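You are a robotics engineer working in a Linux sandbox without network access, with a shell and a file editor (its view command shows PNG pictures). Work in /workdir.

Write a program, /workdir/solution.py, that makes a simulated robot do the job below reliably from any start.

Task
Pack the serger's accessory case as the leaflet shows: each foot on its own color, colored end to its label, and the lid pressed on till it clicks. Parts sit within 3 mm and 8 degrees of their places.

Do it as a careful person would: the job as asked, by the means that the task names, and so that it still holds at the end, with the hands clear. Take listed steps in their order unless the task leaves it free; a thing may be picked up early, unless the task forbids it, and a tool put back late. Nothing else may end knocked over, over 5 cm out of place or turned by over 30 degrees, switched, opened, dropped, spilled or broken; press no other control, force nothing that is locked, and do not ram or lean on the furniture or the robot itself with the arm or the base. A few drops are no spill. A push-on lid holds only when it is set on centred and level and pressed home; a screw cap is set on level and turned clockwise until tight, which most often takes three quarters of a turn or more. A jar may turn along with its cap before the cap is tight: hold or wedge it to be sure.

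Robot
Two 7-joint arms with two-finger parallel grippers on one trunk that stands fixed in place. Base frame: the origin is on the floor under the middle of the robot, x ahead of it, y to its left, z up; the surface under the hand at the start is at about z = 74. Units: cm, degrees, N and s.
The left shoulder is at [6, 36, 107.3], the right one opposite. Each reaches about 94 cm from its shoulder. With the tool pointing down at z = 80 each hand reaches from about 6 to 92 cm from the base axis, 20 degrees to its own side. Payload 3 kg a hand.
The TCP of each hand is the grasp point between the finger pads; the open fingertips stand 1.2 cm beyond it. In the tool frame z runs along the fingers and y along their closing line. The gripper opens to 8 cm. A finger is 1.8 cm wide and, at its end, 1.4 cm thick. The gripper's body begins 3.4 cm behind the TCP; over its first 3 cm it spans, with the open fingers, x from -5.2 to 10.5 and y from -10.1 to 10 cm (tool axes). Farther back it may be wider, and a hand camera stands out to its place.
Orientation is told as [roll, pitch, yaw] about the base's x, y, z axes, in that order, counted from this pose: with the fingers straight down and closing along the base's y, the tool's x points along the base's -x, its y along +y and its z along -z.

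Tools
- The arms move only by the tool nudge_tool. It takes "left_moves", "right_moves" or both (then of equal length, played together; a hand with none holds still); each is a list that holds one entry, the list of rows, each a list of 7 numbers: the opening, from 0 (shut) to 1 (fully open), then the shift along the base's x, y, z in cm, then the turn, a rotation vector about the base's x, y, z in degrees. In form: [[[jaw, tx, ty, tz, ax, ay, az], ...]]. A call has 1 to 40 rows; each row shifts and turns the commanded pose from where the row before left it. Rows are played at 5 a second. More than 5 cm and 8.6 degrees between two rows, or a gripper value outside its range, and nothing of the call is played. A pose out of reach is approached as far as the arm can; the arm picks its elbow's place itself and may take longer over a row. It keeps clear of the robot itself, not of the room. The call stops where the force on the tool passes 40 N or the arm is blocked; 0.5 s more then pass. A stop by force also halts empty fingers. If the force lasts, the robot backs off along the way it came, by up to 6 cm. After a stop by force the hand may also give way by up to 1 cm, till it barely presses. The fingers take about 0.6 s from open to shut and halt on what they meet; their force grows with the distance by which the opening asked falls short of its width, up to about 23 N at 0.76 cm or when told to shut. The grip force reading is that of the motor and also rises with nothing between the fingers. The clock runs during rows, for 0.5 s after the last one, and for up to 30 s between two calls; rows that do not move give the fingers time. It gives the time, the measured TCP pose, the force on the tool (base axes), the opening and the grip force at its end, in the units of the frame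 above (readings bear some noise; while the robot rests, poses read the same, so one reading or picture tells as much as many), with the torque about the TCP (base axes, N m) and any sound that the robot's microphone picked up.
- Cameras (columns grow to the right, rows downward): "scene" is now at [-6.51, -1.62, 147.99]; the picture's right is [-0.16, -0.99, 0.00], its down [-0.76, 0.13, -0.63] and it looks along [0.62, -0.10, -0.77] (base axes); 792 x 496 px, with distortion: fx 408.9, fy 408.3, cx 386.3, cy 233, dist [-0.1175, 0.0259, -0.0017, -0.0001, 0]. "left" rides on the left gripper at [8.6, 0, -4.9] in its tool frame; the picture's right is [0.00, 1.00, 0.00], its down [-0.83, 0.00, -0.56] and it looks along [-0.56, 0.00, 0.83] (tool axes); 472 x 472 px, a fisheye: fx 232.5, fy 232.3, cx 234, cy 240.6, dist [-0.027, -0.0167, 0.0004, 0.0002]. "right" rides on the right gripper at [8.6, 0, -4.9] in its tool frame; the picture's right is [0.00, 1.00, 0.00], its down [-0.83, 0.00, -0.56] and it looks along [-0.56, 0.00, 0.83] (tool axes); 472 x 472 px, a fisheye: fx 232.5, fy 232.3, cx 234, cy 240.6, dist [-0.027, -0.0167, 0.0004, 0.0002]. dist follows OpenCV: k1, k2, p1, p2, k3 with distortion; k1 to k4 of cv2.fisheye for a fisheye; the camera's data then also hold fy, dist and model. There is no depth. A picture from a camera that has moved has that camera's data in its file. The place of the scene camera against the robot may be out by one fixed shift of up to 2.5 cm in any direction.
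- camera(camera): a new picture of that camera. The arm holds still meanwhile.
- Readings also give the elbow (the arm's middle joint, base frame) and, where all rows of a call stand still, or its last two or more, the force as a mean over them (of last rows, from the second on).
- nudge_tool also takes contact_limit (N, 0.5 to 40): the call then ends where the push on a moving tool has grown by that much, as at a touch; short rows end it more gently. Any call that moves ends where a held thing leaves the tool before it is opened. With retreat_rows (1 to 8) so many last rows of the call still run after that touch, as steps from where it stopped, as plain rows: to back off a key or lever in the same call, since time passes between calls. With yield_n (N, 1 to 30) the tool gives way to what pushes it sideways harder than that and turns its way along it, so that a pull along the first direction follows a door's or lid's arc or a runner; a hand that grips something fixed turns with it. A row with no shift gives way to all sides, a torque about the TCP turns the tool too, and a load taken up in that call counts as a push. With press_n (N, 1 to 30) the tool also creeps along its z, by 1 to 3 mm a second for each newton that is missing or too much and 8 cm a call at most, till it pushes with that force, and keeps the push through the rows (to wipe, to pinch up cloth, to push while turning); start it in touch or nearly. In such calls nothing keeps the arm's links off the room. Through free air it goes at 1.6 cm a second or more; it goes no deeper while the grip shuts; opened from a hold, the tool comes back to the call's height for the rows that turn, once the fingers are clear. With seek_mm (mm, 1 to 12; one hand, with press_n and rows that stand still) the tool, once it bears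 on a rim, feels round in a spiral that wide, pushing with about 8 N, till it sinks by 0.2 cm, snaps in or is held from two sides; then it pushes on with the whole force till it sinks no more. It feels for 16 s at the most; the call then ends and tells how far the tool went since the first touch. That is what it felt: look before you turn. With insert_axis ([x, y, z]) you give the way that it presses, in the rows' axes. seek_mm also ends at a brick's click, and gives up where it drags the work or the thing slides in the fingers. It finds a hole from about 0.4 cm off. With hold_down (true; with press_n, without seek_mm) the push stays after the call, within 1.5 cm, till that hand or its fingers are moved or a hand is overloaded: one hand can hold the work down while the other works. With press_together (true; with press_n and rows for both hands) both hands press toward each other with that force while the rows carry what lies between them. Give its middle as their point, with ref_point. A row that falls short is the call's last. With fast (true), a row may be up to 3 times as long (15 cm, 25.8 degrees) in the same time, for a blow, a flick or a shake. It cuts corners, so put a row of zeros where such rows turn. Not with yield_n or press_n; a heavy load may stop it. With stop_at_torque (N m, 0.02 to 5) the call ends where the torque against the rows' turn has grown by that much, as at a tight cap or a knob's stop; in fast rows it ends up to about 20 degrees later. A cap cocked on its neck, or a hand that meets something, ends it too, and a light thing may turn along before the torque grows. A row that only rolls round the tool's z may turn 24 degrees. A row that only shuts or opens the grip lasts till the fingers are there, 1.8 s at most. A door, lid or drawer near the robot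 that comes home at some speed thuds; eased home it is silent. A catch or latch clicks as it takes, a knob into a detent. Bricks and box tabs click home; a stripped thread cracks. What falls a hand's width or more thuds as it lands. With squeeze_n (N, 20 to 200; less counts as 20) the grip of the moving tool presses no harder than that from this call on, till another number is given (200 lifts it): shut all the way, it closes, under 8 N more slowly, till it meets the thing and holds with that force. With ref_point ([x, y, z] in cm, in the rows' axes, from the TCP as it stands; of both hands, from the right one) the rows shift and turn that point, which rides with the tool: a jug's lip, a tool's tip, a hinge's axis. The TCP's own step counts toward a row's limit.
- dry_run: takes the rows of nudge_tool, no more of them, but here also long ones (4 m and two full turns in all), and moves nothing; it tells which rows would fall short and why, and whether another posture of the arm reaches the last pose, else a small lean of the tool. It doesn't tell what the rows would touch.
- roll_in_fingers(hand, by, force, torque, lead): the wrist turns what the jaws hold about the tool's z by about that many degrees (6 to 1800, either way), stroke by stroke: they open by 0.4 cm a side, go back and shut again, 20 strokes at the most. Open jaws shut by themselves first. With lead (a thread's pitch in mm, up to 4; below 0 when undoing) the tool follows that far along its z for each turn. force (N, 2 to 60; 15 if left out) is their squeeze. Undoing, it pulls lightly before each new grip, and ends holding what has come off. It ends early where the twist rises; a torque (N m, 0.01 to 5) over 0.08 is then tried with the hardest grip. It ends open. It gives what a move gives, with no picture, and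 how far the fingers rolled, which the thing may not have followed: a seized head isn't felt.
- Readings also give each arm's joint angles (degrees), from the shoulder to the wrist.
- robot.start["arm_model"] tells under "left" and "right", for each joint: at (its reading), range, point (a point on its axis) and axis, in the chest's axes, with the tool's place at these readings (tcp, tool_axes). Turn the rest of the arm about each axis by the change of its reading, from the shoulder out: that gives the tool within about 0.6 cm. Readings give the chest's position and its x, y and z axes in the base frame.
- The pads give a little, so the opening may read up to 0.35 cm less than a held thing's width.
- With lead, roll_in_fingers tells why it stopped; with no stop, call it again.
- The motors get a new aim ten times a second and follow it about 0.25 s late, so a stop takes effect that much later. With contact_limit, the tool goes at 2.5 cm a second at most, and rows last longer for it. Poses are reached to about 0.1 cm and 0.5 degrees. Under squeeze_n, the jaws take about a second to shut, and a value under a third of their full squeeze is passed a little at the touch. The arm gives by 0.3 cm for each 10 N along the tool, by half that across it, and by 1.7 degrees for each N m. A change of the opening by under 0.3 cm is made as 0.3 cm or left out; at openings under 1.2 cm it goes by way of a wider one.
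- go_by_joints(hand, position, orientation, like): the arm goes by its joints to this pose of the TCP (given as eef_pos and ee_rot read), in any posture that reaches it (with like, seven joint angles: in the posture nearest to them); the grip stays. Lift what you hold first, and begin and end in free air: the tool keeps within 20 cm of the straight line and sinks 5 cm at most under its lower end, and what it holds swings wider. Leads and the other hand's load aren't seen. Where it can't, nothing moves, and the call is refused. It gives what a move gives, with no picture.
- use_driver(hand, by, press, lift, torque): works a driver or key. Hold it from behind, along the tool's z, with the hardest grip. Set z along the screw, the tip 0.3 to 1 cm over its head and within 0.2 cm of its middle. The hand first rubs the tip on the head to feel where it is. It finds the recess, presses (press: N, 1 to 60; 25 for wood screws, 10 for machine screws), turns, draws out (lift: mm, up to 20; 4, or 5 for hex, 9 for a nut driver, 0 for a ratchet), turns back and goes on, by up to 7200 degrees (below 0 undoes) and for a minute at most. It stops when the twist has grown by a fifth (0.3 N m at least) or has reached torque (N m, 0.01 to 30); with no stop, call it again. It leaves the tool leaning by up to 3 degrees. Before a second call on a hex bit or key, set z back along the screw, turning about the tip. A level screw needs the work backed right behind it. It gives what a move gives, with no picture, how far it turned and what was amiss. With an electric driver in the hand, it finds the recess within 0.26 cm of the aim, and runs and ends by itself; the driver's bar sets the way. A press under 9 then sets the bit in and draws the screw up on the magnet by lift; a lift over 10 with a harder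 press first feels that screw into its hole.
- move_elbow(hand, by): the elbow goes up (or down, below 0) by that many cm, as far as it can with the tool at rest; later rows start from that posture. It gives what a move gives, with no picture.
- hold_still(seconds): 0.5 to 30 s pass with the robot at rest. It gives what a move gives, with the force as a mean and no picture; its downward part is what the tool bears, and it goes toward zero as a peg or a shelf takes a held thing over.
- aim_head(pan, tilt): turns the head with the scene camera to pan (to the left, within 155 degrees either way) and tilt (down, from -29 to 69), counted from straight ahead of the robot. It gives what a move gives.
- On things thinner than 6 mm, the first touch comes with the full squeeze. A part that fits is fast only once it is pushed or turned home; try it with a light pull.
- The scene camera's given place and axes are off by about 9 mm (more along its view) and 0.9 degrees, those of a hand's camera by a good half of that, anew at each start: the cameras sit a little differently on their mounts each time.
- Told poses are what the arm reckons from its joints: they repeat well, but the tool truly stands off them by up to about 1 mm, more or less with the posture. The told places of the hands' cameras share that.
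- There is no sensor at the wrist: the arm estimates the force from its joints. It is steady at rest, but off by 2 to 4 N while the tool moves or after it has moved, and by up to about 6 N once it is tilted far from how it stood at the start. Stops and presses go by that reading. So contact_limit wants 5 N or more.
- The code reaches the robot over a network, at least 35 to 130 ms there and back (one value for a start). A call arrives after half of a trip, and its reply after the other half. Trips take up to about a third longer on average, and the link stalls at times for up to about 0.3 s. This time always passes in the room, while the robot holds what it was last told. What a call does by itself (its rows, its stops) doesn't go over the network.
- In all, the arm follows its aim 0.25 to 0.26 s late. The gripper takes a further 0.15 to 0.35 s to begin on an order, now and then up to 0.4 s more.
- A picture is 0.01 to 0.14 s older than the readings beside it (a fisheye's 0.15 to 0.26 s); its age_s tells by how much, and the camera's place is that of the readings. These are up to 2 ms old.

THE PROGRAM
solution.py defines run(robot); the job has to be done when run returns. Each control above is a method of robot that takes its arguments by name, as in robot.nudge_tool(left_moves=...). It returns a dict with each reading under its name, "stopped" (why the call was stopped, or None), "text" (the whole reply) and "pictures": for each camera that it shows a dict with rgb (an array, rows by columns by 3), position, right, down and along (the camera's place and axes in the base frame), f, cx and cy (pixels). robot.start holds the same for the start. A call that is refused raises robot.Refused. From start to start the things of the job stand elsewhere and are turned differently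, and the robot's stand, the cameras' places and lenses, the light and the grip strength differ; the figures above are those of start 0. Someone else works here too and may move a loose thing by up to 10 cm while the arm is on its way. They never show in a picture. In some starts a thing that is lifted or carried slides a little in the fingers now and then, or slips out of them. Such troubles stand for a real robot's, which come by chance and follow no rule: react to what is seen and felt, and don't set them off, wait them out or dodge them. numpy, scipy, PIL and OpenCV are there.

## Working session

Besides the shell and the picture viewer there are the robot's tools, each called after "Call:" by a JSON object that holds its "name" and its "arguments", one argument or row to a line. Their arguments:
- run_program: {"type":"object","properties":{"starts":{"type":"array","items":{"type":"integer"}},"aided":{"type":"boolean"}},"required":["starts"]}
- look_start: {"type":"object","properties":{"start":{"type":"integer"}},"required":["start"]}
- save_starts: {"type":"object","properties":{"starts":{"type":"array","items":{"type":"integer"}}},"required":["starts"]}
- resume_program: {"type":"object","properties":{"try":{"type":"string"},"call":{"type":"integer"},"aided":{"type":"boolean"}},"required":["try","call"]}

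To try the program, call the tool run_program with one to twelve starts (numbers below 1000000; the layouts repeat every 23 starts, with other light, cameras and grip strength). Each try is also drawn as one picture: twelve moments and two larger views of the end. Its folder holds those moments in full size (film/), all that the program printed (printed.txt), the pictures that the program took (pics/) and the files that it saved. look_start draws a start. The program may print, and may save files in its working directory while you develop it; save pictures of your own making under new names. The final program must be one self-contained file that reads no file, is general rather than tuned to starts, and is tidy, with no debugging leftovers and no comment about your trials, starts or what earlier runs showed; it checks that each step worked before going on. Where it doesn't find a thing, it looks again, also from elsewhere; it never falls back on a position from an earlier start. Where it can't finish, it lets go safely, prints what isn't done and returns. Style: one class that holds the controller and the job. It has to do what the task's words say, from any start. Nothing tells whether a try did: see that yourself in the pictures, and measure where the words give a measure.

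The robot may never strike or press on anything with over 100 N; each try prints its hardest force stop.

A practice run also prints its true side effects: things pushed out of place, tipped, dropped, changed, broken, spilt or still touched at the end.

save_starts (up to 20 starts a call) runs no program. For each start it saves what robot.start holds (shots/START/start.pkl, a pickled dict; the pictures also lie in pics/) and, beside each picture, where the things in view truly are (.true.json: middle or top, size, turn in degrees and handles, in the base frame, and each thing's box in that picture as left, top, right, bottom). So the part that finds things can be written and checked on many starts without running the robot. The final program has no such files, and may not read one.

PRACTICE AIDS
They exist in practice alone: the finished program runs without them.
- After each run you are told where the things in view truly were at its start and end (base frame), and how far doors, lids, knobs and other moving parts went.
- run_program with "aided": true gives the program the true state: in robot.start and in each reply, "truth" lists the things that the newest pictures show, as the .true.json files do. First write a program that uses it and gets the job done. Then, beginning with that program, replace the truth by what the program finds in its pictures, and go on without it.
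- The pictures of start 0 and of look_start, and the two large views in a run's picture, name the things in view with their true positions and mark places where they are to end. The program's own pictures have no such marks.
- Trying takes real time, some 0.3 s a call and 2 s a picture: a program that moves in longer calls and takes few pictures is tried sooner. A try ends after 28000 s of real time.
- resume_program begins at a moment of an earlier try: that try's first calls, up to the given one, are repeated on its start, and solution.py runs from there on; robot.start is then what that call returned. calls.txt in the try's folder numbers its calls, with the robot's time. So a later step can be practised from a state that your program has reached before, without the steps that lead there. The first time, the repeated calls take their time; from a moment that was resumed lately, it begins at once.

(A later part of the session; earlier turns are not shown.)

```bash
cd /workdir && cat src/c_vision.py
```

```text
# ------------------------------------------------------------------------------------------------ vision

MOUNT = pose_from_axes(Y, unit(np.array([-0.827, 0, -0.562])), unit(np.array([-0.562, 0, 0.827])), (8.6, 0, -4.88))


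# Colours as log(red / green), log(blue / green) and log(brightness): their means, spreads and correlations.
SHADES = {'table': ((0.14, -0.22, 4.7), (0.025, 0.035, 0.35), (-0.6, -0.4, 0.3)),
          'mat': ((-0.30, -0.04, 4.1), (0.04, 0.025, 0.35), (0.4, -0.2, 0.2)),
          'wood': ((0.21, -0.35, 4.7), (0.04, 0.08, 0.41), (-0.7, -0.1, 0.4)),
          'veiled mat': ((-0.19, 0.01, 4.4), (0.035, 0.025, 0.3), (0.4, -0.2, -0.1)),
          'veiled table': ((0.03, -0.07, 4.6), (0.035, 0.04, 0.3), (-0.6, 0, 0)),
          'felt': ((0.09, -0.04, 4.1), (0.04, 0.065, 0.3), (-0.8, 0.2, -0.3)),
          'white': ((0.0, 0.01, 4.9), (0.022, 0.028, 0.35), (-0.6, -0.3, 0.4)),
          'steel': ((0.0, 0.03, 4.6), (0.045, 0.053, 0.5), (-0.5, -0.4, 0.6)),
          'black': ((-0.01, -0.01, 3.3), (0.1, 0.09, 0.52), (-0.2, 0.1, 0.5)),
          'cream': ((0.07, -0.39, 4.4), (0.05, 0.087, 0.47), (-0.4, -0.1, 0.6)),
          'brass': ((0.27, -1.08, 4.4), (0.11, 0.27, 0.43), (-0.5, 0.2, 0.4)),
          'pink': ((0.49, 0.24, 4.8), (0.057, 0.032, 0.47), (0.3, -0.3, 0.3)),
          'red': ((1.08, -0.09, 4.4), (0.27, 0.14, 0.45), (-0.2, -0.3, 0.4)),
          'orange': ((0.66, -0.78, 4.5), (0.12, 0.33, 0.46), (-0.8, -0.4, 0.4)),
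          'yellow': ((0.27, -1.16, 4.6), (0.062, 0.44, 0.42), (-0.8, -0.6, 0.3)),
          'green': ((-0.70, -0.65, 3.9), (0.24, 0.17, 0.5), (0.6, 0.3, 0.5)),
          'blue': ((-0.31, 0.59, 4.3), (0.16, 0.13, 0.5), (-0.85, -0.2, 0.2)),
          'purple': ((0.36, 0.69, 4.2), (0.11, 0.17, 0.52), (0.8, -0.4, -0.2))}
# Materials that can show in more shades than their own.
LOOKS = {'knob': ('wood', 'table'), 'clear': ('veiled mat', 'veiled table'), 'print': ('white', 'felt', 'black')}
ON_GROUND = (0.5, 0.5, 0.02, 0.1, 0.1, 4)
USUAL_TINT = np.array([0.07, -0.12])


def likelihood(colours, shade):
    mean, spread, (a, b, c) = SHADES[shade]
    whitening = np.float32(inv(np.linalg.cholesky(np.outer(spread, spread) * [[1, a, b], [a, 1, c], [b, c, 1]])))
    distances = cv2.transform(cv2.transform(colours - np.float32(mean), whitening) ** 2, np.ones((1, 3)))
    return (1 + distances / 6) ** -4.5 * np.linalg.det(whitening)


def commonness(shade):
    return 1 if shade in ('table', 'mat', 'wood') else 0.08


def view_of(picture, mount, tint):
    """A hand camera's picture, with the tool's pose at that moment and the calibrated camera pose."""
    axes = Rotation.from_matrix(np.column_stack([picture['right'], picture['down'], picture['along']])).as_matrix()
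    tool = pose_from_axes(*axes.T, picture['position']) @ inv(MOUNT)
    rgb = np.asarray(picture['rgb'], np.float32)
    logs = np.log(cv2.GaussianBlur(rgb, (0, 0), 0.8) / np.exp(np.float32([tint[0], 0, tint[1]])) + 1.5)
    centre = np.array([picture['cx'], picture['cy']])
    rows, columns = np.indices(rgb.shape[:2])
    colour = np.dstack([logs[..., ::2] - logs[..., 1:2], logs.max(-1)])
    return Record(light=cv2.GaussianBlur((rgb / 255) ** 2.2, (0, 0), 0.6), colour=colour,
                  all_shades=1 + sum(likelihood(colour, shade) * commonness(shade) for shade in SHADES),
                  usable=((np.hypot(columns - centre[0], rows - centre[1]) < 222) & (rows < 375)).astype(np.uint8),
                  tool=tool, camera=tool @ mount, focus=np.array([picture['f'], picture['fy']]), centre=centre,
                  lens=np.r_[np.asarray(picture['dist'])[::-1], 1])


def project(view, points, camera=None):
    local = carry(inv(view.camera if camera is None else camera), points)
    off_axis = np.hypot(local[..., 0], local[..., 1]) + 1e-9
    bend = np.minimum(np.arctan2(off_axis, local[..., 2]), 1.4)
    return local[..., :2] * (bend * np.polyval(view.lens, bend * bend) / off_axis)[..., None] * view.focus + view.centre


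def rays_of(view, pixels):
    flat = (pixels - view.centre) / view.focus
    bend = radius = norm(flat, axis=-1, keepdims=True) + 1e-9
    for _ in range(5):
        bend = radius / np.polyval(view.lens, bend * bend)
    return np.concatenate([flat * np.sin(bend) / radius, np.cos(bend)], -1) @ view.camera[:3, :3].T


def sample(image, pixels):
    """The image's values at an array of pixel places."""
    rows = np.asarray(pixels, np.float32).reshape(-1, pixels.shape[-2], 2)
    values = cv2.remap(image, rows, None, cv2.INTER_LINEAR)
    return values.reshape(pixels.shape[:-1] + image.shape[2:])


def silhouette(view, bodies):
    """The pixels that show convex bodies, each given by its corners, with a rim round them."""
    covered = np.zeros_like(view.usable)
    for corners in bodies:
        points = (corners[:, None] + corners).reshape(-1, 3) / 2
        points = points[carry(inv(view.camera), points)[:, 2] > 0]
        if len(points):
            cv2.fillConvexPoly(covered, cv2.convexHull(project(view, points).round().astype(np.int32)), 1)
    return cv2.dilate(covered, np.ones((7, 7), np.uint8))


def screened(view, things):
    """The view without the pixels that show these models at these poses."""
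    bodies = [carry(pose, rings.reshape(-1, 3)) for model, pose in things for _, rings in model.solids]
    return altered(view, usable=view.usable & ~silhouette(view, bodies))


def without_floor(view, mat):
    """The view without what lies beyond the table's near edge."""
    rays = rays_of(view, np.dstack(np.indices(view.usable.shape)[::-1]))
    inward = np.cross(carry(mat, X * WORK_AREA[0, 0]) - view.camera[:3, 3], mat[:3, 1])
    return altered(view, usable=view.usable & (rays @ inward > 0))


def against_case(view, case):
    """The view, told where the case's own colours are, so that they do not pass for parts."""
    all_shades = view.all_shades.copy()
    for name in set(CASE.materials) - {'wood'}:
        where = silhouette(view, [carry(case, rings[1]) for material, rings in CASE.solids if material == name]) > 0
        if where.any():
            all_shades[where] += likelihood(view.colour[where][None], name)[0]
    return altered(view, all_shades=all_shades)


def evidence(view, material):
    """Per pixel, from -1 to 1: whether it shows this material rather than another. Blur eats into the rims of things,
    so these are widened. Steel mirrors what is round it and the lid is faint, so they count less; bright dots are
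    small but telling, and count more."""
    if material == 'dot':
        contrast = cv2.morphologyEx(view.colour[..., 2], cv2.MORPH_TOPHAT, np.ones((9, 9)))
        verdict = np.clip(cv2.dilate(contrast, np.ones((4, 4))) / 0.25 - 2, -1, 1)
    else:
        looks = {shade: likelihood(view.colour, shade) for shade in LOOKS.get(material, [material])}
        own, other = sum(looks.values()), view.all_shades - sum(looks[shade] * commonness(shade) for shade in looks)
        verdict = (own - other) / (own + other)
    verdict = cv2.dilate(verdict, cv2.getStructuringElement(cv2.MORPH_CROSS, (3, 3)))
    return {'steel': 0.4 * verdict + 0.1, 'clear': 0.05 * verdict, 'dot': 5 * verdict}.get(material, verdict) * view.usable


def support(model, poses, view, maps):
    """For a stack of poses: the area (square cm) by which the picture speaks for each, and the area in sight."""
    eyes = carry(inv(poses), view.camera[None, :3, 3])
    sight = (eyes - model.skin).astype(np.float32)
    distances = norm(sight, axis=-1)
    areas = np.maximum((sight * model.facets).sum(-1), 0) * (distances.mean() / distances) ** 2 / distances
    ways, which = np.unique(np.round(unit(eyes[:, 0]) * 3), axis=0, return_inverse=True)
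    areas *= np.array([exposed(model, tuple(way)) for way in ways])[which.ravel()]
    pixels = project(view, carry(poses, model.skin))
    total = sum((sample(maps[name], pixels[:, model.paint == name]) * areas[:, model.paint == name]).sum(1)
                for name in maps)
    return total, (sample(view.usable, pixels) * areas).sum(1)


def evidence_maps(model, view):
    return {name: evidence(view, name) for name in set(model.paint)}


def climb(worth, spread, rounds=7, count=160):
    """The step of the highest worth, by drawing ever closer around the best draws."""
    random, step, spread = np.random.default_rng(0), np.zeros(len(spread)), np.array(spread, float)
    for _ in range(rounds):
        draws = np.vstack([step, step + random.normal(size=(count, len(step))) * spread])
        best = draws[np.argsort(-worth(draws))[:count // 8]]
        step, spread = best.mean(0), 0.7 * best.std(0) + 0.3 * spread
    return step


def patches(view, material, height):
    """Middles of the patches of a material, taken to lie at this height, with their areas; largest first."""
    mask = cv2.morphologyEx((evidence(view, material) > 0.2).astype(np.uint8), cv2.MORPH_OPEN, np.ones((4, 4)))
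    _, _, stats, middles = cv2.connectedComponentsWithStats(mask)
    rays, eye = rays_of(view, middles[1:]), view.camera[:3, 3]
    depths = (height - eye[2]) / np.minimum(rays[:, 2], -1e-3)
    areas = stats[1:, 4] * (depths / view.focus[0]) ** 2
    return [(eye + rays[i] * depths[i], areas[i]) for i in np.argsort(-areas) if rays[i, 2] < -0.4]


def search(thing, place, views, supports):
    """The pose that best explains a patch of the thing's mark near a place, and what speaks for that pose."""
    model, maps = thing.model, [evidence_maps(thing.model, view) for view in views]

    def worth(poses):
        return np.mean([support(model, poses, view, known)[0] for view, known in zip(views, maps)], 0)

    def varied(start, steps):
        poses = moved(start, np.c_[steps[:, :2], 0 * steps[:, 0]], steps[:, 2:])
        return settled(model, moved(poses, start[:3, :3] @ mark - poses[:, :3, :3] @ mark), supports)

    mark, slack, results = model.skin[model.paint == thing.mark].mean(0), 0.3 + 0.08 * model.high[0], []
    for roll, doubt in thing.rests:
        starts = pose_of(turn=np.outer(np.arange(0, 360, 15), Z)) @ pose_of(turn=X * roll)
        starts = settled(model, moved(starts, place - starts[:, :3, :3] @ mark), supports)
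        sight = place - views[0].camera[:3, 3]
        starts = settled(model, moved(starts, np.outer(carry(starts, mark[None])[:, 0, 2] - place[2], sight / sight[2])),
                         supports)
        first = worth(starts)
        rival = np.argmax(np.where(starts[:, :3, 0] @ starts[first.argmax(), :3, 0] < 0.5, first, -np.inf))
        for start in starts[[first.argmax(), rival]]:
            def tilt_worth(steps):
                return worth(varied(start, steps)) - 0.015 * norm(steps[:, 2:4], axis=1)
            step = climb(tilt_worth, (slack, slack, thing.tilt, thing.tilt, 12))[None]
            results.append((tilt_worth(step)[0] - doubt, varied(start, step)[0]))
    return max(results, key=lambda result: result[0])


def find_mat(views, near):
    maps = [evidence_maps(MAT, view) for view in views]

    def placed(steps):
        return pose_of(np.r_[near[:2], TABLE_TOP] + steps * (1, 1, 0), steps * Z)

    step = climb(lambda steps: sum(support(MAT, placed(steps), view, known)[0] for view, known in zip(views, maps)),
                 (8, 8, 5), rounds=9, count=64)
    return fit(MAT, placed(step), views, ON_GROUND, reaches=(8, 5, 3, 2))


def find_leaflet(views, mat):
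    """The leaflet's pose, from the white foot of its front page with bare table round it; None if there is none."""
    maps = [{'white': white, 'bare': -white} for white in (evidence(view, 'white') for view in views)]

    def placed(steps):
        return mat @ pose_of(X * (MAT.high[0] + 5) + steps * (1, 1, 0), steps * Z)

    def counted(steps):
        return sum(np.array(support(LEAFLET_FOOT, placed(steps), view, known)) for view, known in zip(views, maps))

    step = climb(lambda steps: counted(steps)[0], (3, 12, 4), rounds=10)
    total, area = counted(step[None])[:, 0]
    return fit(LEAFLET, placed(step), views, ON_GROUND, reaches=(5, 3, 2)) if total > 0.5 * area else None


def find_edges(model, pose, view, reach):
    """Model points on visible edges, each with the edge's normal in the picture and where it was found."""
    eye, points = view.camera[:3, 3], carry(pose, model.edges)
    pixels = project(view, points)
    normals = unit(project(view, carry(pose, model.edges + 0.01 * model.tangents)) - pixels)[:, ::-1] * (1, -1)
    (depth_a, face_a), (depth_b, face_b) = [cast(model, pose, eye, rays_of(view, pixels + side * normals))
                                            for side in (-0.6, 0.6)]
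    depth_a, depth_b = np.minimum(depth_a, 1e3), np.minimum(depth_b, 1e3)
    outline = abs(depth_a - depth_b) > 0.6
    seam = model.materials[model.owner[face_a]] != model.materials[model.owner[face_b]]
    crease = (model.planes[face_a, :3] * model.planes[face_b, :3]).sum(1) < 0.7
    on_surface = abs(np.minimum(depth_a, depth_b) - norm(points - eye, axis=1)) < 0.25
    keep = np.flatnonzero(on_surface & (outline | seam | crease) & (sample(view.usable, pixels) > 0))
    steps = np.arange(-reach - 1.5, reach + 1.6, 0.5)
    lines = pixels[keep, None] + normals[keep, None] * steps[:, None]
    if not len(keep):
        return Record(points=points[:0], normals=normals[:0], found=pixels[:0], weights=np.zeros(0))
    profile = sample(view.light, lines)
    slope = norm(profile[:, 2:] - profile[:, :-2], axis=-1)
    before, middle, after = slope[:, :-2], slope[:, 1:-1], slope[:, 2:]
    peaks = np.where((middle >= before) & (middle > after), middle, 0)
    best = (peaks * np.exp(-(steps[2:-2] / reach) ** 2)).argmax(1)
    before, peak, after = [values[np.arange(len(keep)), best] for values in (before, peaks, after)]
    offset = steps[2:-2][best] + 0.25 * np.clip((after - before) / (2 * peak - before - after + 1e-9), -1, 1)
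    return Record(points=model.edges[keep], normals=normals[keep], found=pixels[keep] + normals[keep] * offset[:, None],
                  weights=np.minimum(2 * peak / (profile.mean((1, 2)) + 0.01), 1) * np.where((outline | seam)[keep], 1, 0.6))


def edge_gaps(edges, pose, view, camera=None):
    return ((project(view, carry(pose, edges.points), camera) - edges.found) * edges.normals).sum(1)


def descend(gaps_of, weights, step, spread, reach):
    """Gauss-Newton steps on edge gaps, heedless of mistaken edges and held near zero by the spread."""
    for _ in range(3):
        gaps = gaps_of(step)
        slopes = np.array([gaps_of(step + nudge) - gaps for nudge in np.eye(len(step)) * 1e-3]) / 1e-3
        weighted = slopes * weights ** 2 / (1 + (gaps * 4 / reach) ** 2)
        step = step - np.linalg.solve(weighted @ slopes.T + np.diag(spread ** -2.0), weighted @ gaps + step / spread ** 2)
    return step


def fit(model, pose, views, spread, anchor=None, reaches=(5, 4, 3, 2, 2)):
    """Fits a pose to edges. It is held near the anchor by a spread for each of the anchor's own six axes."""
    anchor = pose if anchor is None else anchor

    def gaps_of(step):
        trial = anchor @ pose_of(step[:3], step[3:])
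        return np.concatenate([edge_gaps(edges, trial, view) for edges, view in zip(found, views)])

    for reach in reaches:
        found = [find_edges(model, pose, view, reach) for view in views]
        step = descend(gaps_of, np.concatenate([edges.weights for edges in found]),
                       np.r_[change(np.eye(4), inv(anchor) @ pose)], np.array(spread, float), reach)
        pose = anchor @ pose_of(step[:3], step[3:])
    return pose


def calibrate(views, mount, case, reaches=(16, 12, 9, 9, 6, 6, 4, 3, 2, 2)):
    """Fits the camera's place on the hand and the case's place on the mat to several views of the case."""
    def varied(step):
        return mount @ pose_of(step[:3], step[3:6]), moved(case, (*step[6:8], 0), Z * step[8])

    def gaps_of(step):
        new_mount, new_case = varied(step)
        return np.concatenate([edge_gaps(edges, new_case, view, view.tool @ new_mount)
                               for edges, view in zip(found, views)])

    for reach in reaches:
        found = [find_edges(CASE, case, view, reach) for view in views]
        weights = np.concatenate([edges.weights for edges in found])
        mount, case = varied(descend(gaps_of, weights, np.zeros(9), np.ones(9), reach))
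        for view in views:
            view.camera = view.tool @ mount
    return mount, case


def sharpness(model, pose, view):
    """From 0 to 1: the share of the model's visible edges that the picture shows just where they should be."""
    edges = find_edges(model, pose, view, 3)
    return np.minimum(2.5 * edges.weights, 1) @ np.exp(-(edge_gaps(edges, pose, view) / 0.9) ** 2) / (len(edges.weights) + 3)


def tint_of(views, case):
    """The colour cast that is left in these views of the case's wood."""
    points, hues = carry(case, CASE.skin[(CASE.paint == 'wood') & (CASE.skin[:, 2] > 1.9)]), []
    for view in views:
        pixels = project(view, points)
        hues.append(sample(view.colour, pixels)[sample(view.usable, pixels) > 0, :2])
    return np.median(np.vstack(hues), 0) - (0.22, -0.33)


def find_case(model, views):
    """The case's rough pose, from the colours of its pockets and borne out by its edges, or None."""
    results = [(*search(Record(model=model, mark=colour, rests=[(0, 0)], tilt=0), place, [view],
                        [(MAT, pose_of((*place[:2], TABLE_TOP)))]), view)
               for view in views for colour in ('purple', 'blue', 'red')
               for place, area in patches(view, colour, TABLE_TOP + 2.9)[:3]
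               if 1 < area < 20 and 30 < place[0] < 100 and abs(place[1]) < 40]
    for _, pose, view in sorted(results, key=lambda result: -result[0])[:3]:
        if sharpness(model, fit(model, pose, [view], (1, 1, 1, 2, 2, 3), reaches=(9, 6, 4, 3, 2)), view) > 0.42:
            return pose
    return None


def nearest_views(views, place, count):
    """The views that show a place best."""
    def flaw(view):
        pixel = project(view, place[None])
        return norm(view.camera[:3, 3] - place) + norm(pixel - view.centre) / 20 + 100 * (sample(view.usable, pixel)[0] == 0)
    return sorted(views, key=flaw)[:count]


def lies_level(model, pose, supports):
    """Whether the middle of the model is borne by the highest ground under it."""
    corners = carry(pose, model.corners)
    return ground_under(supports, (corners + middle_of(model, pose)) / 2).min() == ground_under(supports, corners).max()


def locate(thing, place, views, supports):
    """The thing's pose near a place and how much speaks for it. If it lies level, the first view's edges refine it."""
    worth, pose = search(thing, place, views, supports)
    upward = abs(pose[2, :3]).argmax()
    middle = middle_of(thing.model, pose)
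    turn = turn_between(pose[:3, upward] * np.sign(pose[2, upward]), Z)
    flat = settled(thing.model, (pose_of(middle, turn) @ pose_of(-middle) @ pose)[None], supports)[0]
    if lies_level(thing.model, flat, supports):
        vertical = np.arange(3) == upward
        pose = fit(thing.outline, flat, views[:1], np.r_[np.where(vertical, 0.02, 0.4), np.where(vertical, 5, 0.1)])
    return Record(pose=pose, worth=worth)


def fit_at_seat(thing, seat, views):
    """Fits a part to the edges at its seat, starting from each way in which it may lie in it or be caught on its rim.
    Tells the best pose, whether the pictures show the part distinctly there, and whether that pose is the seated one."""
    model, above_rim = thing.model, thing.model.edges[:, 2] > thing.depth + 0.05
    crown, tip = altered(model, edges=model.edges[above_rim], tangents=model.tangents[above_rim]), 14 / model.high[0]
    ways = [((0.35, 0, 0.25), -tip * Y), ((0.45, 0, 0.5), 0 * Y), ((0, 0.3, 0.3), 20 * X), ((0, 0.45, 0.5), 42 * X)]
    starts = [pose_of(np.multiply(shift, (side, side, 1)), side * turn) for shift, turn in ways for side in (1, -1)]
    poses = [fit(crown, seat @ start, views, (0.2, 0.2, 0.15, 5, 3, 3), reaches=(4, 3, 2, 2)) for start in [np.eye(4), *starts]]
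    scores = np.array([np.mean([sharpness(crown, pose, view) for view in views]) for pose in poses])
    home = norm(carry(np.array(poses), crown.edges) - carry(seat, crown.edges), axis=-1).max(1) < 0.43
    best = np.argmax(scores + 0.01 * home)
    return Record(pose=poses[best], distinct=scores[best] > 0.42, seated=scores[best] > 0.42 and home[best])


def in_work_area(points, mat, margin=0.0):
    local = carry(inv(mat), points)[..., :2]
    return ((local > WORK_AREA[0] + margin) & (local < WORK_AREA[1] - margin)).all(-1)


def spot(thing, views, mat, supports):
    """The likeliest sighting of a thing anywhere in these views, or None."""
    places, height = [], TABLE_TOP + 0.5 + thing.model.skin[thing.model.paint == thing.mark, 2].mean()
    size = norm(thing.model.facets[thing.model.paint == thing.mark], axis=1).sum() / 4
    seen = [(place, area) for view in views for place, area in patches(view, thing.mark, height)
            if 0.1 < area / size < 4 and in_work_area(place, mat)]

    def promise(patch):
        """The best patches are of the right size, and other views have such a patch there too."""
        return sum(np.exp(-np.log(area / size) ** 2 - (norm(place - patch[0]) / 1.5) ** 2) for place, area in seen)

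    for place, _ in sorted(seen, key=promise, reverse=True):
        if all(norm(place - other) > 3 for other in places):
            places.append(place)
    return max((locate(thing, place, nearest_views(views, place, 2), supports) for place in places[:6]),
               key=lambda sighting: sighting.worth, default=None)
```

```bash
cd /workdir && cat src/d_planning.py
```

```text
# ---------------------------------------------------------------------------------------------- planning

SIDES = {'left': 1, 'right': -1}
PARKING = {'left': (42, 40, 102), 'right': (40, -52, 102)}
PITCH_RANGE = (-27, 45)
APPROACH = 5.0
# The least height of the tool on long ways: it clears loose things wherever they may have been moved.
CRUISE = 83.0


def shoulder(hand):
    return np.array([6, 36 * SIDES[hand], 107.3])


def upright(yaw, pitch=0.0, roll=0.0, place=(0, 0, 0)):
    """Tool poses with the fingers down: rolled, then pitched about their closing line. Pitch lifts the camera."""
    turns = [pose_of(turn=np.multiply.outer(amount, axis)) for amount, axis in ((yaw, Z), (roll, X), (pitch + 180, Y))]
    return pose_of(place) @ turns[0] @ turns[1] @ turns[2]


def posture(hand, tools):
    """The arm's stretch from shoulder to wrist and its bearing, the tool's swing from upright and the sideways part of
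    that, the wrist's bend, its twist from the middle of its range, and the distance from the other, parked hand."""
    axis = tools[..., :3, 2]
    arm = tools[..., :3, 3] - 20.7 * axis - shoulder(hand)
    wrist = arm - 8.8 * unit(arm - (arm * axis).sum(-1, keepdims=True) * axis)
    stretch, outward, swing = norm(wrist, axis=-1), unit(arm * (1, 1, 0)), turn_between(-Z, axis)
    slope = np.arcsin(unit(wrist)[..., 2:]) - np.arccos(np.minimum(stretch / 78.6 + 6.07 / stretch, 1))[..., None] - 0.21
    yaw = heading(-(pose_of(turn=-swing) @ tools)[..., :3, 0])
    gap = tools[..., :2, 3] - next(place[:2] for other, place in PARKING.items() if other != hand)
    return Record(stretch=stretch, bearing=heading(arm), swing=swing, lean=abs((swing * outward).sum(-1)),
                  apart=np.minimum(norm(gap, axis=-1), norm(gap - 26 * axis[..., :2], axis=-1)),
                  bend=angle(outward * np.cos(slope) + Z * np.sin(slope), axis),
                  twist=((yaw - heading(arm)) * SIDES[hand] + 225) % 360 - 180)


def strain(hand, tools, longest=71.0):
    """A cost for coming near the arm's limits; infinite beyond them."""
    arm = posture(hand, tools)
    spare = 164 - abs(arm.twist)
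    cost = (0.3 * np.maximum(arm.stretch - 68, 0) + 0.15 * np.maximum(31 - arm.stretch, 0)
            + 0.025 * np.maximum(45 - spare + arm.lean * 30 / np.maximum(arm.bend, 20), 0)
            + 0.04 * np.maximum(25 - arm.bend, 0))
    within = (arm.stretch > 24) & (arm.stretch < longest) & (spare > 8) & (arm.apart > 26)
    return np.where(within & (tools[..., 1, 3] * SIDES[hand] > -26), cost, np.inf)


def between(hand, start, goal):
    """Tool poses, a row apart, on the straight way to the goal. The wrist turns the way that it can."""
    first, last = posture(hand, start), posture(hand, goal)

    def poses(count):
        shares = np.linspace(0, 1, count + 1)
        swung = pose_of(start[:3, 3] + np.outer(shares, goal[:3, 3] - start[:3, 3]),
                        first.swing + np.outer(shares, last.swing - first.swing))
        twists = first.twist + shares * (last.twist - first.twist)
        return swung @ upright(posture(hand, swung @ upright(0.0)).bearing + (twists - 45) * SIDES[hand])

    trial = poses(20)
    shifts, turns = change(trial[:-1], trial[1:])
    return poses(int(20 * max(norm(shifts, axis=1).max() / 4.4, norm(turns, axis=1).max() / 8)) + 1)[1:]


def room(points, obstacles):
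    """For each set of points: how far it stays from the table and the obstacles, up to 2 cm."""
    gaps = np.minimum(points[..., 2] - TABLE_TOP, 2)
    low, high = points.min((0, 1)) - 2, points.max((0, 1)) + 2
    for model, pose in obstacles:
        corners = carry(pose, model.corners)
        if (corners.max(0) > low).all() and (corners.min(0) < high).all():
            near = ((points > corners.min(0) - 2) & (points < corners.max(0) + 2)).all(-1)
            gaps[near] = np.minimum(gaps[near], clearance(model, pose, points[near]))
    return gaps.min(-1)


def finger_points(tools, openings):
    side = FINGER.edges + np.multiply.outer(np.broadcast_to(openings, len(tools)) / 2, Y)[:, None]
    return carry(tools, np.concatenate([side, side * (1, -1, 1)], 1))


def hand_room(tools, openings, obstacles):
    """The room round the hand; its body needs more of it than the fingers do."""
    return np.minimum(room(finger_points(tools, openings), obstacles), room(carry(tools, HAND.edges), obstacles) - 0.4)


def tightness(gaps, least, ample):
    return np.where(gaps < least, np.inf, np.maximum(ample - gaps, 0) / ample)


def best_first(costs, *penalties):
    """Indices from the lowest cost up. The penalties take long to reckon, so they are added a batch at a time."""
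    order = np.argsort(costs)[:np.isfinite(costs).sum()]
    for start in range(0, len(order), 150):
        chosen = order[start:start + 150]
        totals = costs[chosen]
        for penalty in penalties:
            if len(chosen):
                totals = totals + penalty(chosen)
                chosen, totals = chosen[np.isfinite(totals)], totals[np.isfinite(totals)]
        yield from chosen[np.argsort(totals)]


def route(hand, start, goal, opening, load, obstacles):
    """A path with room all along it: straight if it can be, else over the top. None if there is none."""
    def gaps(tools):
        spare = hand_room(tools, opening, obstacles)
        if load:
            spare = np.minimum(spare, room(carry(tools @ load.held, load.thing.model.edges[::3]), obstacles))
        return spare

    ends = gaps(np.array([start, goal]))
    low, high = sorted((start[2, 3], goal[2, 3]))
    detours = [[moved(end, (-back, 0, max(high, CRUISE) + rise - end[2, 3])) for end in (start, goal)]
               for back, rise in sorted(product((0, 6, 14), (0, 2, 5, 9, 15)), key=sum)]
    for detour in [[]] * int(low > CRUISE - 0.1 or norm((goal - start)[:2, 3]) < 12) + detours:
        corners = [start, *detour, goal]
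        legs = [between(hand, a, b) for a, b in zip(corners, corners[1:])]
        path = np.concatenate([poses for leg in legs for poses in (leg, leg[-1:])])
        halfway = moved(path[:-1], *[part / 2 for part in change(path[:-1], path[1:])])
        checked = np.concatenate([path, halfway])
        needed = np.min([ends[i] - 0.1 + norm(checked[:, :3, 3] - end[:3, 3], axis=1) / 5
                         for i, end in enumerate((start, goal))], 0)
        arm = posture(hand, checked)
        if arm.stretch.max() < 71.8 and arm.apart.min() > 23 and (gaps(checked) > np.minimum(needed, 1.2)).all():
            return path
    return None


def outlook(hand, tool, likeness, point, distance, obstacles):
    """A tool pose, turned much like the given one, from which the camera looks down on a point; None if there is none."""
    twist, pitch, bend, extra = combinations(range(-135, 136, 15), (0, -20, 15, 30), (-24, -12, 0, 10), (0, 3, 7))
    tools = upright(heading(point - shoulder(hand)) + (twist - 45) * SIDES[hand], pitch)
    sights = (tools @ MOUNT @ pose_of(turn=np.outer(-bend, X)))[:, :3, 2]
    tools = moved(tools, point - sights * (distance + extra)[:, None] - (tools @ MOUNT)[:, :3, 3])
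    costs = (strain(hand, tools) + likeness * abs(twist - posture(hand, tool).twist) / 200 + abs(twist - 45) / 400
             + abs(pitch) / 60 + np.maximum(angle(sights, -Z) - 22, 0) / 15 + abs(bend + 12) / 80 + extra / 6)
    return next((tools[i] for i in best_first(costs, lambda chosen: tightness(
        hand_room(tools[chosen], 8, obstacles), 1.2, 1.2))), None)


def side_view(hand, tool, obstacles):
    """The tool's pose turned by about a quarter round the vertical, or None if there is no room for that."""
    turn, back = combinations((90, -90, 65, -65), (0, 3))
    tools = moved(tool, np.outer(back, unit(shoulder(hand) - tool[:3, 3])), np.outer(turn, Z))
    costs = strain(hand, tools) + abs(abs(turn) - 90) / 25 + back / 3 + tightness(hand_room(tools, 8, obstacles), 1.2, 1.2)
    return tools[costs.argmin()] if np.isfinite(costs.min()) else None


def backed_off(tools, distance):
    """The tool poses, drawn up as steeply as the pads' plane allows."""
    closing = tools[..., :3, 1]
    return moved(tools, distance * unit(Z - closing * closing[..., 2:]))


def square_grips(thing):
    """Grips across a flat-lying thing that leave the fingertips room to put it into its pocket."""
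    side, play, spin, pitch, along = combinations((1, -1), (2.4, 1.2, 0.6), thing.spins, (-20, -10, 0, 10, 20),
                                                  thing.grips[:3])
    none = 0 * side
    return Record(side=side, play=play, spin=spin, pitch=pitch, along=along, axis=np.ones(len(side), int), skew=none,
                  roll=none, shift=none, reach=0.15,
                  costs=abs(pitch) / 25 + 0.8 * abs(along - thing.grips[0]) + 0.5 / play)


def free_grips(thing, pose, random, count=40000):
    """Grips drawn at random: also by the ends, askew, tilted or off centre."""
    axis = random.choice(np.flatnonzero(abs(pose[2, :3]) < 0.7), count)
    skew, roll, shift = random.uniform(-1, 1, (3, count)) ** 3 * [np.where(axis, 75, 18), [16] * count, [3] * count]
    pitch, play = random.uniform(*PITCH_RANGE, count), random.choice((2.4, 1.2, 0.6), count)
    along = np.where(axis, random.choice(thing.grips, count), 0)
    return Record(side=random.choice((1, -1), count), play=play, spin=0 * play, pitch=pitch, along=along, axis=axis,
                  skew=skew, roll=roll, shift=shift, reach=0.5,
                  costs=(abs(pitch) / 60 + abs(along - thing.grips[0]) / 4 + 0.5 / play + abs(skew) / 25 + abs(roll) / 30
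                         + abs(shift) / 3 + 0.6 * (axis == 0)))


def grasps(thing, pose, supports, grips):
    """For each grip: the tool's pose, its opening, and the thing's pose in the fingers once they have turned it square."""
    poses = pose @ pose_of(turn=np.outer(grips.spin, Z))
    across = grips.side[:, None] * poses[np.arange(len(poses)), :3, grips.axis]
    middle = carry(poses, (np.outer(grips.along, X) + thing.grip_height * Z)[:, None])[:, 0]
    tools = upright(heading(across) - 90 + grips.skew, grips.pitch, grips.roll)
    tools = moved(tools, middle - 0.85 * tools[:, :3, 2] + 0.75 * tools[:, 2, :1] * tools[:, :3, 0])
    lowest = carry(tools, [(-0.9, 0, 1.22), (0.9, 0, 1.22)])[..., 2].min(1)
    tools = moved(tools, np.outer(middle[:, 2] - grips.reach - lowest, Z))

    def span(places, half=1.3):
        points = carry((inv(tools) @ places).astype(np.float32), outline)
        inside = np.where(abs(points[..., 0]) < half, points[..., 1], 0)
        return inside.min(1), inside.max(1)

    outline = np.vstack([thing.model.corners, thing.model.edges]).astype(np.float32)
    outline = outline[outline[:, 2] > thing.grip_height - 0.65]
    outline = outline[np.unique(np.round(outline / (0.4, 0.2, 0.7)), axis=0, return_index=True)[1]]
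    squared = pose_of(middle, turn_between(across, tools[:, :3, 1])) @ pose_of(-middle) @ poses
    (low, high), (first, last) = span(poses), span(squared)
    sound = last - first < np.minimum(np.ptp(span(squared, 0.7), axis=0) + 0.4, 7.4)
    openings = np.minimum(high - low + grips.play + 2 * abs(grips.shift), 8)
    held = pose_of(np.outer(-(first + last) / 2, Y)) @ inv(tools) @ squared
    tools = tools @ pose_of(np.outer((low + high) / 2 + grips.shift, Y))

    tips = carry(tools, np.stack([np.c_[x + 0 * openings, sign * (openings / 2 + y), 1.22 + 0 * openings]
                                  for x, y, sign in product((-1.1, 1.1), (-0.2, 1.6), (-1, 1))], 1))
    raised = np.maximum(0.2 - (tips[..., 2] - ground_under(supports, tips)).min(1), 0)
    lifts = pose_of(np.outer(raised, Z))
    costs = grips.costs + 4 * abs(across[:, 2] - tools[:, 2, 1]) + np.where(sound & (raised < 0.55), 3 * raised, np.inf)
    return Record(tools=lifts @ tools, openings=openings, widths=last - first, held=inv(lifts @ tools) @ tools @ held,
                  sweeping=abs(grips.skew) / 10 + abs(grips.shift) > 0.5, costs=costs)


def levelling(held):
    """The tool's pitch and roll that bring a held thing nearest to upright, and how far off that leaves it. A rolled
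    hand cannot get down to the ground, so roll is only used where it gains much."""
    up = held[..., :3, 2]
    pitch = np.clip(np.degrees(np.arctan2(up[..., 0], -up[..., 2])), *PITCH_RANGE)
    pitched = (upright(0.0, pitch) @ held)[..., :3, 2]
    roll = np.where((abs(pitched[..., 1]) > 0.8), np.sign(pitched[..., 1]) * 42, 0)
    return Record(pitch=pitch, roll=roll, tilt=angle((upright(0.0, pitch, roll) @ held)[..., :3, 2], Z))


def pick_penalties(thing, pose, options, obstacles):
    """Costs for a lack of room on the way down to a grasp, and for what the fingers and the thing sweep as they close."""
    def descent(distance):
        return lambda chosen: tightness(hand_room(backed_off(options.tools[chosen], distance), options.openings[chosen],
                                                  [*obstacles, (thing.model, pose)]), 0.08, 0.4) / 2

    def sweep(chosen):
        points = thing.model.edges[::3]
        before = room(carry(pose[None], points) + 0.4 * Z, obstacles)
        after = room(carry(options.tools[chosen] @ options.held[chosen], points) + 0.4 * Z, obstacles)
        return np.where(options.sweeping[chosen] & (after < np.minimum(before, 0.1) - 0.1), np.inf, 0)

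    def closing(chosen):
        openings = np.linspace(options.widths[chosen], options.openings[chosen], 3, endpoint=False)
        return np.where(np.min([room(finger_points(options.tools[chosen], each), obstacles) for each in openings], 0) < 0,
                        np.inf, 0)

    return [descent(0), sweep, closing, descent(1), descent(2.5), descent(APPROACH)]


def resting_place(hand, thing, held, opening, origin, seat, supports, obstacles):
    """A tool pose that sets a held thing down as upright as it can, on a free level place from which it can be seated."""
    x, y, yaw = combinations(range(37, 80, 3), range(-28, 37, 4), range(0, 360, 18))
    level = levelling(held)
    mat, tools = supports[0][1], upright(yaw, level.pitch, level.roll)
    tools = moved(tools, np.c_[x, y, TABLE_TOP + 0 * x] - (tools @ held)[:, :3, 3])
    rests = pose_of((tools @ held)[:, :3, 3], np.outer(heading((tools @ held)[:, :3, 0]), Z))
    grips = upright(np.array([0.0, 180.0]), place=Z * (thing.grip_height + 1))
    onward = np.min([strain(other, rests @ grip, 69) + np.minimum(strain(other, seat @ grip), 4)
                     for other in SIDES for grip in grips], 0)
    costs = (strain(hand, tools) + 2 * np.minimum(onward, 5) + np.maximum(abs(x - 54) - 10, 0) / 20
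             + np.hypot(x - origin[0], y - origin[1]) / 60 + angle(rests[:, :3, 0], seat[:3, 0]) / 200)
    margin = thing.model.high[:2] + np.clip(13 - thing.model.high[:2].max(), 0, 3)
    plot = np.array([(*(margin * shares), 0) for shares in product(np.linspace(-1, 1, 7), repeat=2)])

    def free_and_level(chosen):
        points = carry(rests[chosen], plot)
        ground = ground_under(supports, points)
        lowest = np.min([carry(tools[chosen] @ held, thing.model.corners)[..., 2].min(1) - 0.1,
                         finger_points(tools[chosen], opening)[..., 2].min(1) - 0.25,
                         carry(tools[chosen], HAND.corners)[..., 2].min(1) - 0.8], 0)
        tools[chosen, 2, 3] += ground.max(1) - lowest
        points[..., 2] = ground + 1
        usable = (np.ptp(ground, axis=1) == 0) & (ground.max(1) < TABLE_TOP + 1) & in_work_area(points, mat, 3).all(1)
        return np.where(usable, tightness(room(points, obstacles), 0.8, 0.8), np.inf)

    def roomy(chosen):
        later = np.min([room(carry(rests[chosen] @ grip, HAND.edges), obstacles) for grip in grips], 0)
        return tightness(hand_room(tools[chosen], opening, obstacles), 0.1, 0.2) + tightness(later, 1, 2)

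    return next((tools[i] for i in best_first(costs, free_and_level, roomy)), None)


def grip_plans(thing, pose, seat, supports, obstacles, active, tool, failures):
    """Plans to take a thing to its seat, best first; then plans to put it where that will be possible.
    Earlier failures shuffle the order, so that the same grip is not tried over and over."""
    random = np.random.default_rng(failures)
    ready = (thing is LID or pose[2, 2] > 0.9995 and pose[2, 3] < TABLE_TOP + 1.5) and failures % 5 < 4
    for direct in (True, False, False, False)[not ready:]:
        options = grasps(thing, pose, supports, square_grips(thing) if direct else free_grips(thing, pose, random))
        count, goals = len(options.costs), seat @ inv(options.held)
        costs = np.concatenate([options.costs + strain(hand, options.tools, 71.0 if direct else 71.6)
                                + (strain(hand, goals, 70.3) if direct else levelling(options.held).tilt / 8)
                                + (angle(options.tools[:, :3, 0], tool[:3, 0]) / 400 if hand == active else 0.8)
                                + random.uniform(0, 0.4 * min(failures, 3), count) for hand in SIDES])
        penalties = pick_penalties(thing, pose, options, obstacles)
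        if direct:
            penalties.append(lambda chosen: tightness(hand_room(moved(goals[chosen], 0.3 * Z), options.widths[chosen] + 0.3,
                                                                obstacles), -0.1, 0.3))
        ranked = best_first(costs, *[lambda chosen, penalty=penalty: penalty(chosen % count) for penalty in penalties])
        for i in islice(ranked, 10):
            hand, i = list(SIDES)[i // count], i % count
            goal = goals[i] if direct else resting_place(hand, thing, options.held[i], min(options.widths[i] + 1.5, 8),
                                                         pose[:3, 3], seat, supports, obstacles)
            if goal is not None:
                yield Record(thing=thing, hand=hand, direct=direct, grasp=options.tools[i], opening=options.openings[i],
                             width=options.widths[i], held=options.held[i], goal=goal)


def slide_plans(thing, pose, obstacles, can_be_gripped):
    """Plans to slide a thing over free ground, under the shut fingertips, to where it can be gripped."""
    hand = min(SIDES, key=lambda hand: norm(pose[:3, 3] - shoulder(hand)))
    points, spots = carry(pose, thing.model.skin), carry(pose, np.outer(thing.grips, X) + thing.grip_height * Z)
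    spots[:, 2] = [points[norm((points - spot)[:, :2], axis=1) < 1, 2].max() for spot in spots]
    which, yaw, pitch = combinations(range(len(spots)), range(0, 360, 10), range(0, 46, 9))
    tools = upright(yaw, pitch) @ pose_of((0.9, 0, -1.22))
    tools = moved(tools, spots[which.astype(int)])
    length, way = combinations((5, 10, 16), range(0, 360, 10))
    shifts = length[:, None] * pose_of(turn=np.outer(way + heading(pose[:3, 0]), Z))[:, :3, 0]
    costs = norm(pose[:3, 3] + shifts - shoulder(hand), axis=1) + abs(length - 10) / 5 + 2 * abs(np.sin(np.radians(way)))
    tried = 0
    for shift in shifts[np.argsort(costs)]:
        steps = np.outer(np.linspace(0, 1, 12), shift)
        gaps = room(points + 0.4 * Z + steps[:, None], obstacles)
        if gaps.min() < min(gaps[0], 0.3) - 0.02:
            continue
        ranked = best_first(strain(hand, tools, 71.5) + strain(hand, moved(tools, shift), 71.5) + which / 10, *[
            lambda chosen, step=step: tightness(hand_room(moved(tools[chosen], step), 0, obstacles), 0.4, 0.6)
            for step in steps[1::2]])
        for i in islice(ranked, 1):
            tried += 1
            if can_be_gripped(moved(pose, shift)):
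                yield Record(thing=thing, hand=hand, held=None, grasp=tools[i], opening=0, goal=moved(tools[i], shift))
        if tried > 12:
            return


def plans(thing, pose, seat, supports, obstacles, *situation):
    """Plans to grip a thing and, after these, plans to slide it."""
    def gripping(place):
        return grip_plans(thing, place, seat, supports, obstacles, *situation)

    yield from gripping(pose)
    yield from slide_plans(thing, pose, obstacles, lambda place: any(gripping(place)))
```

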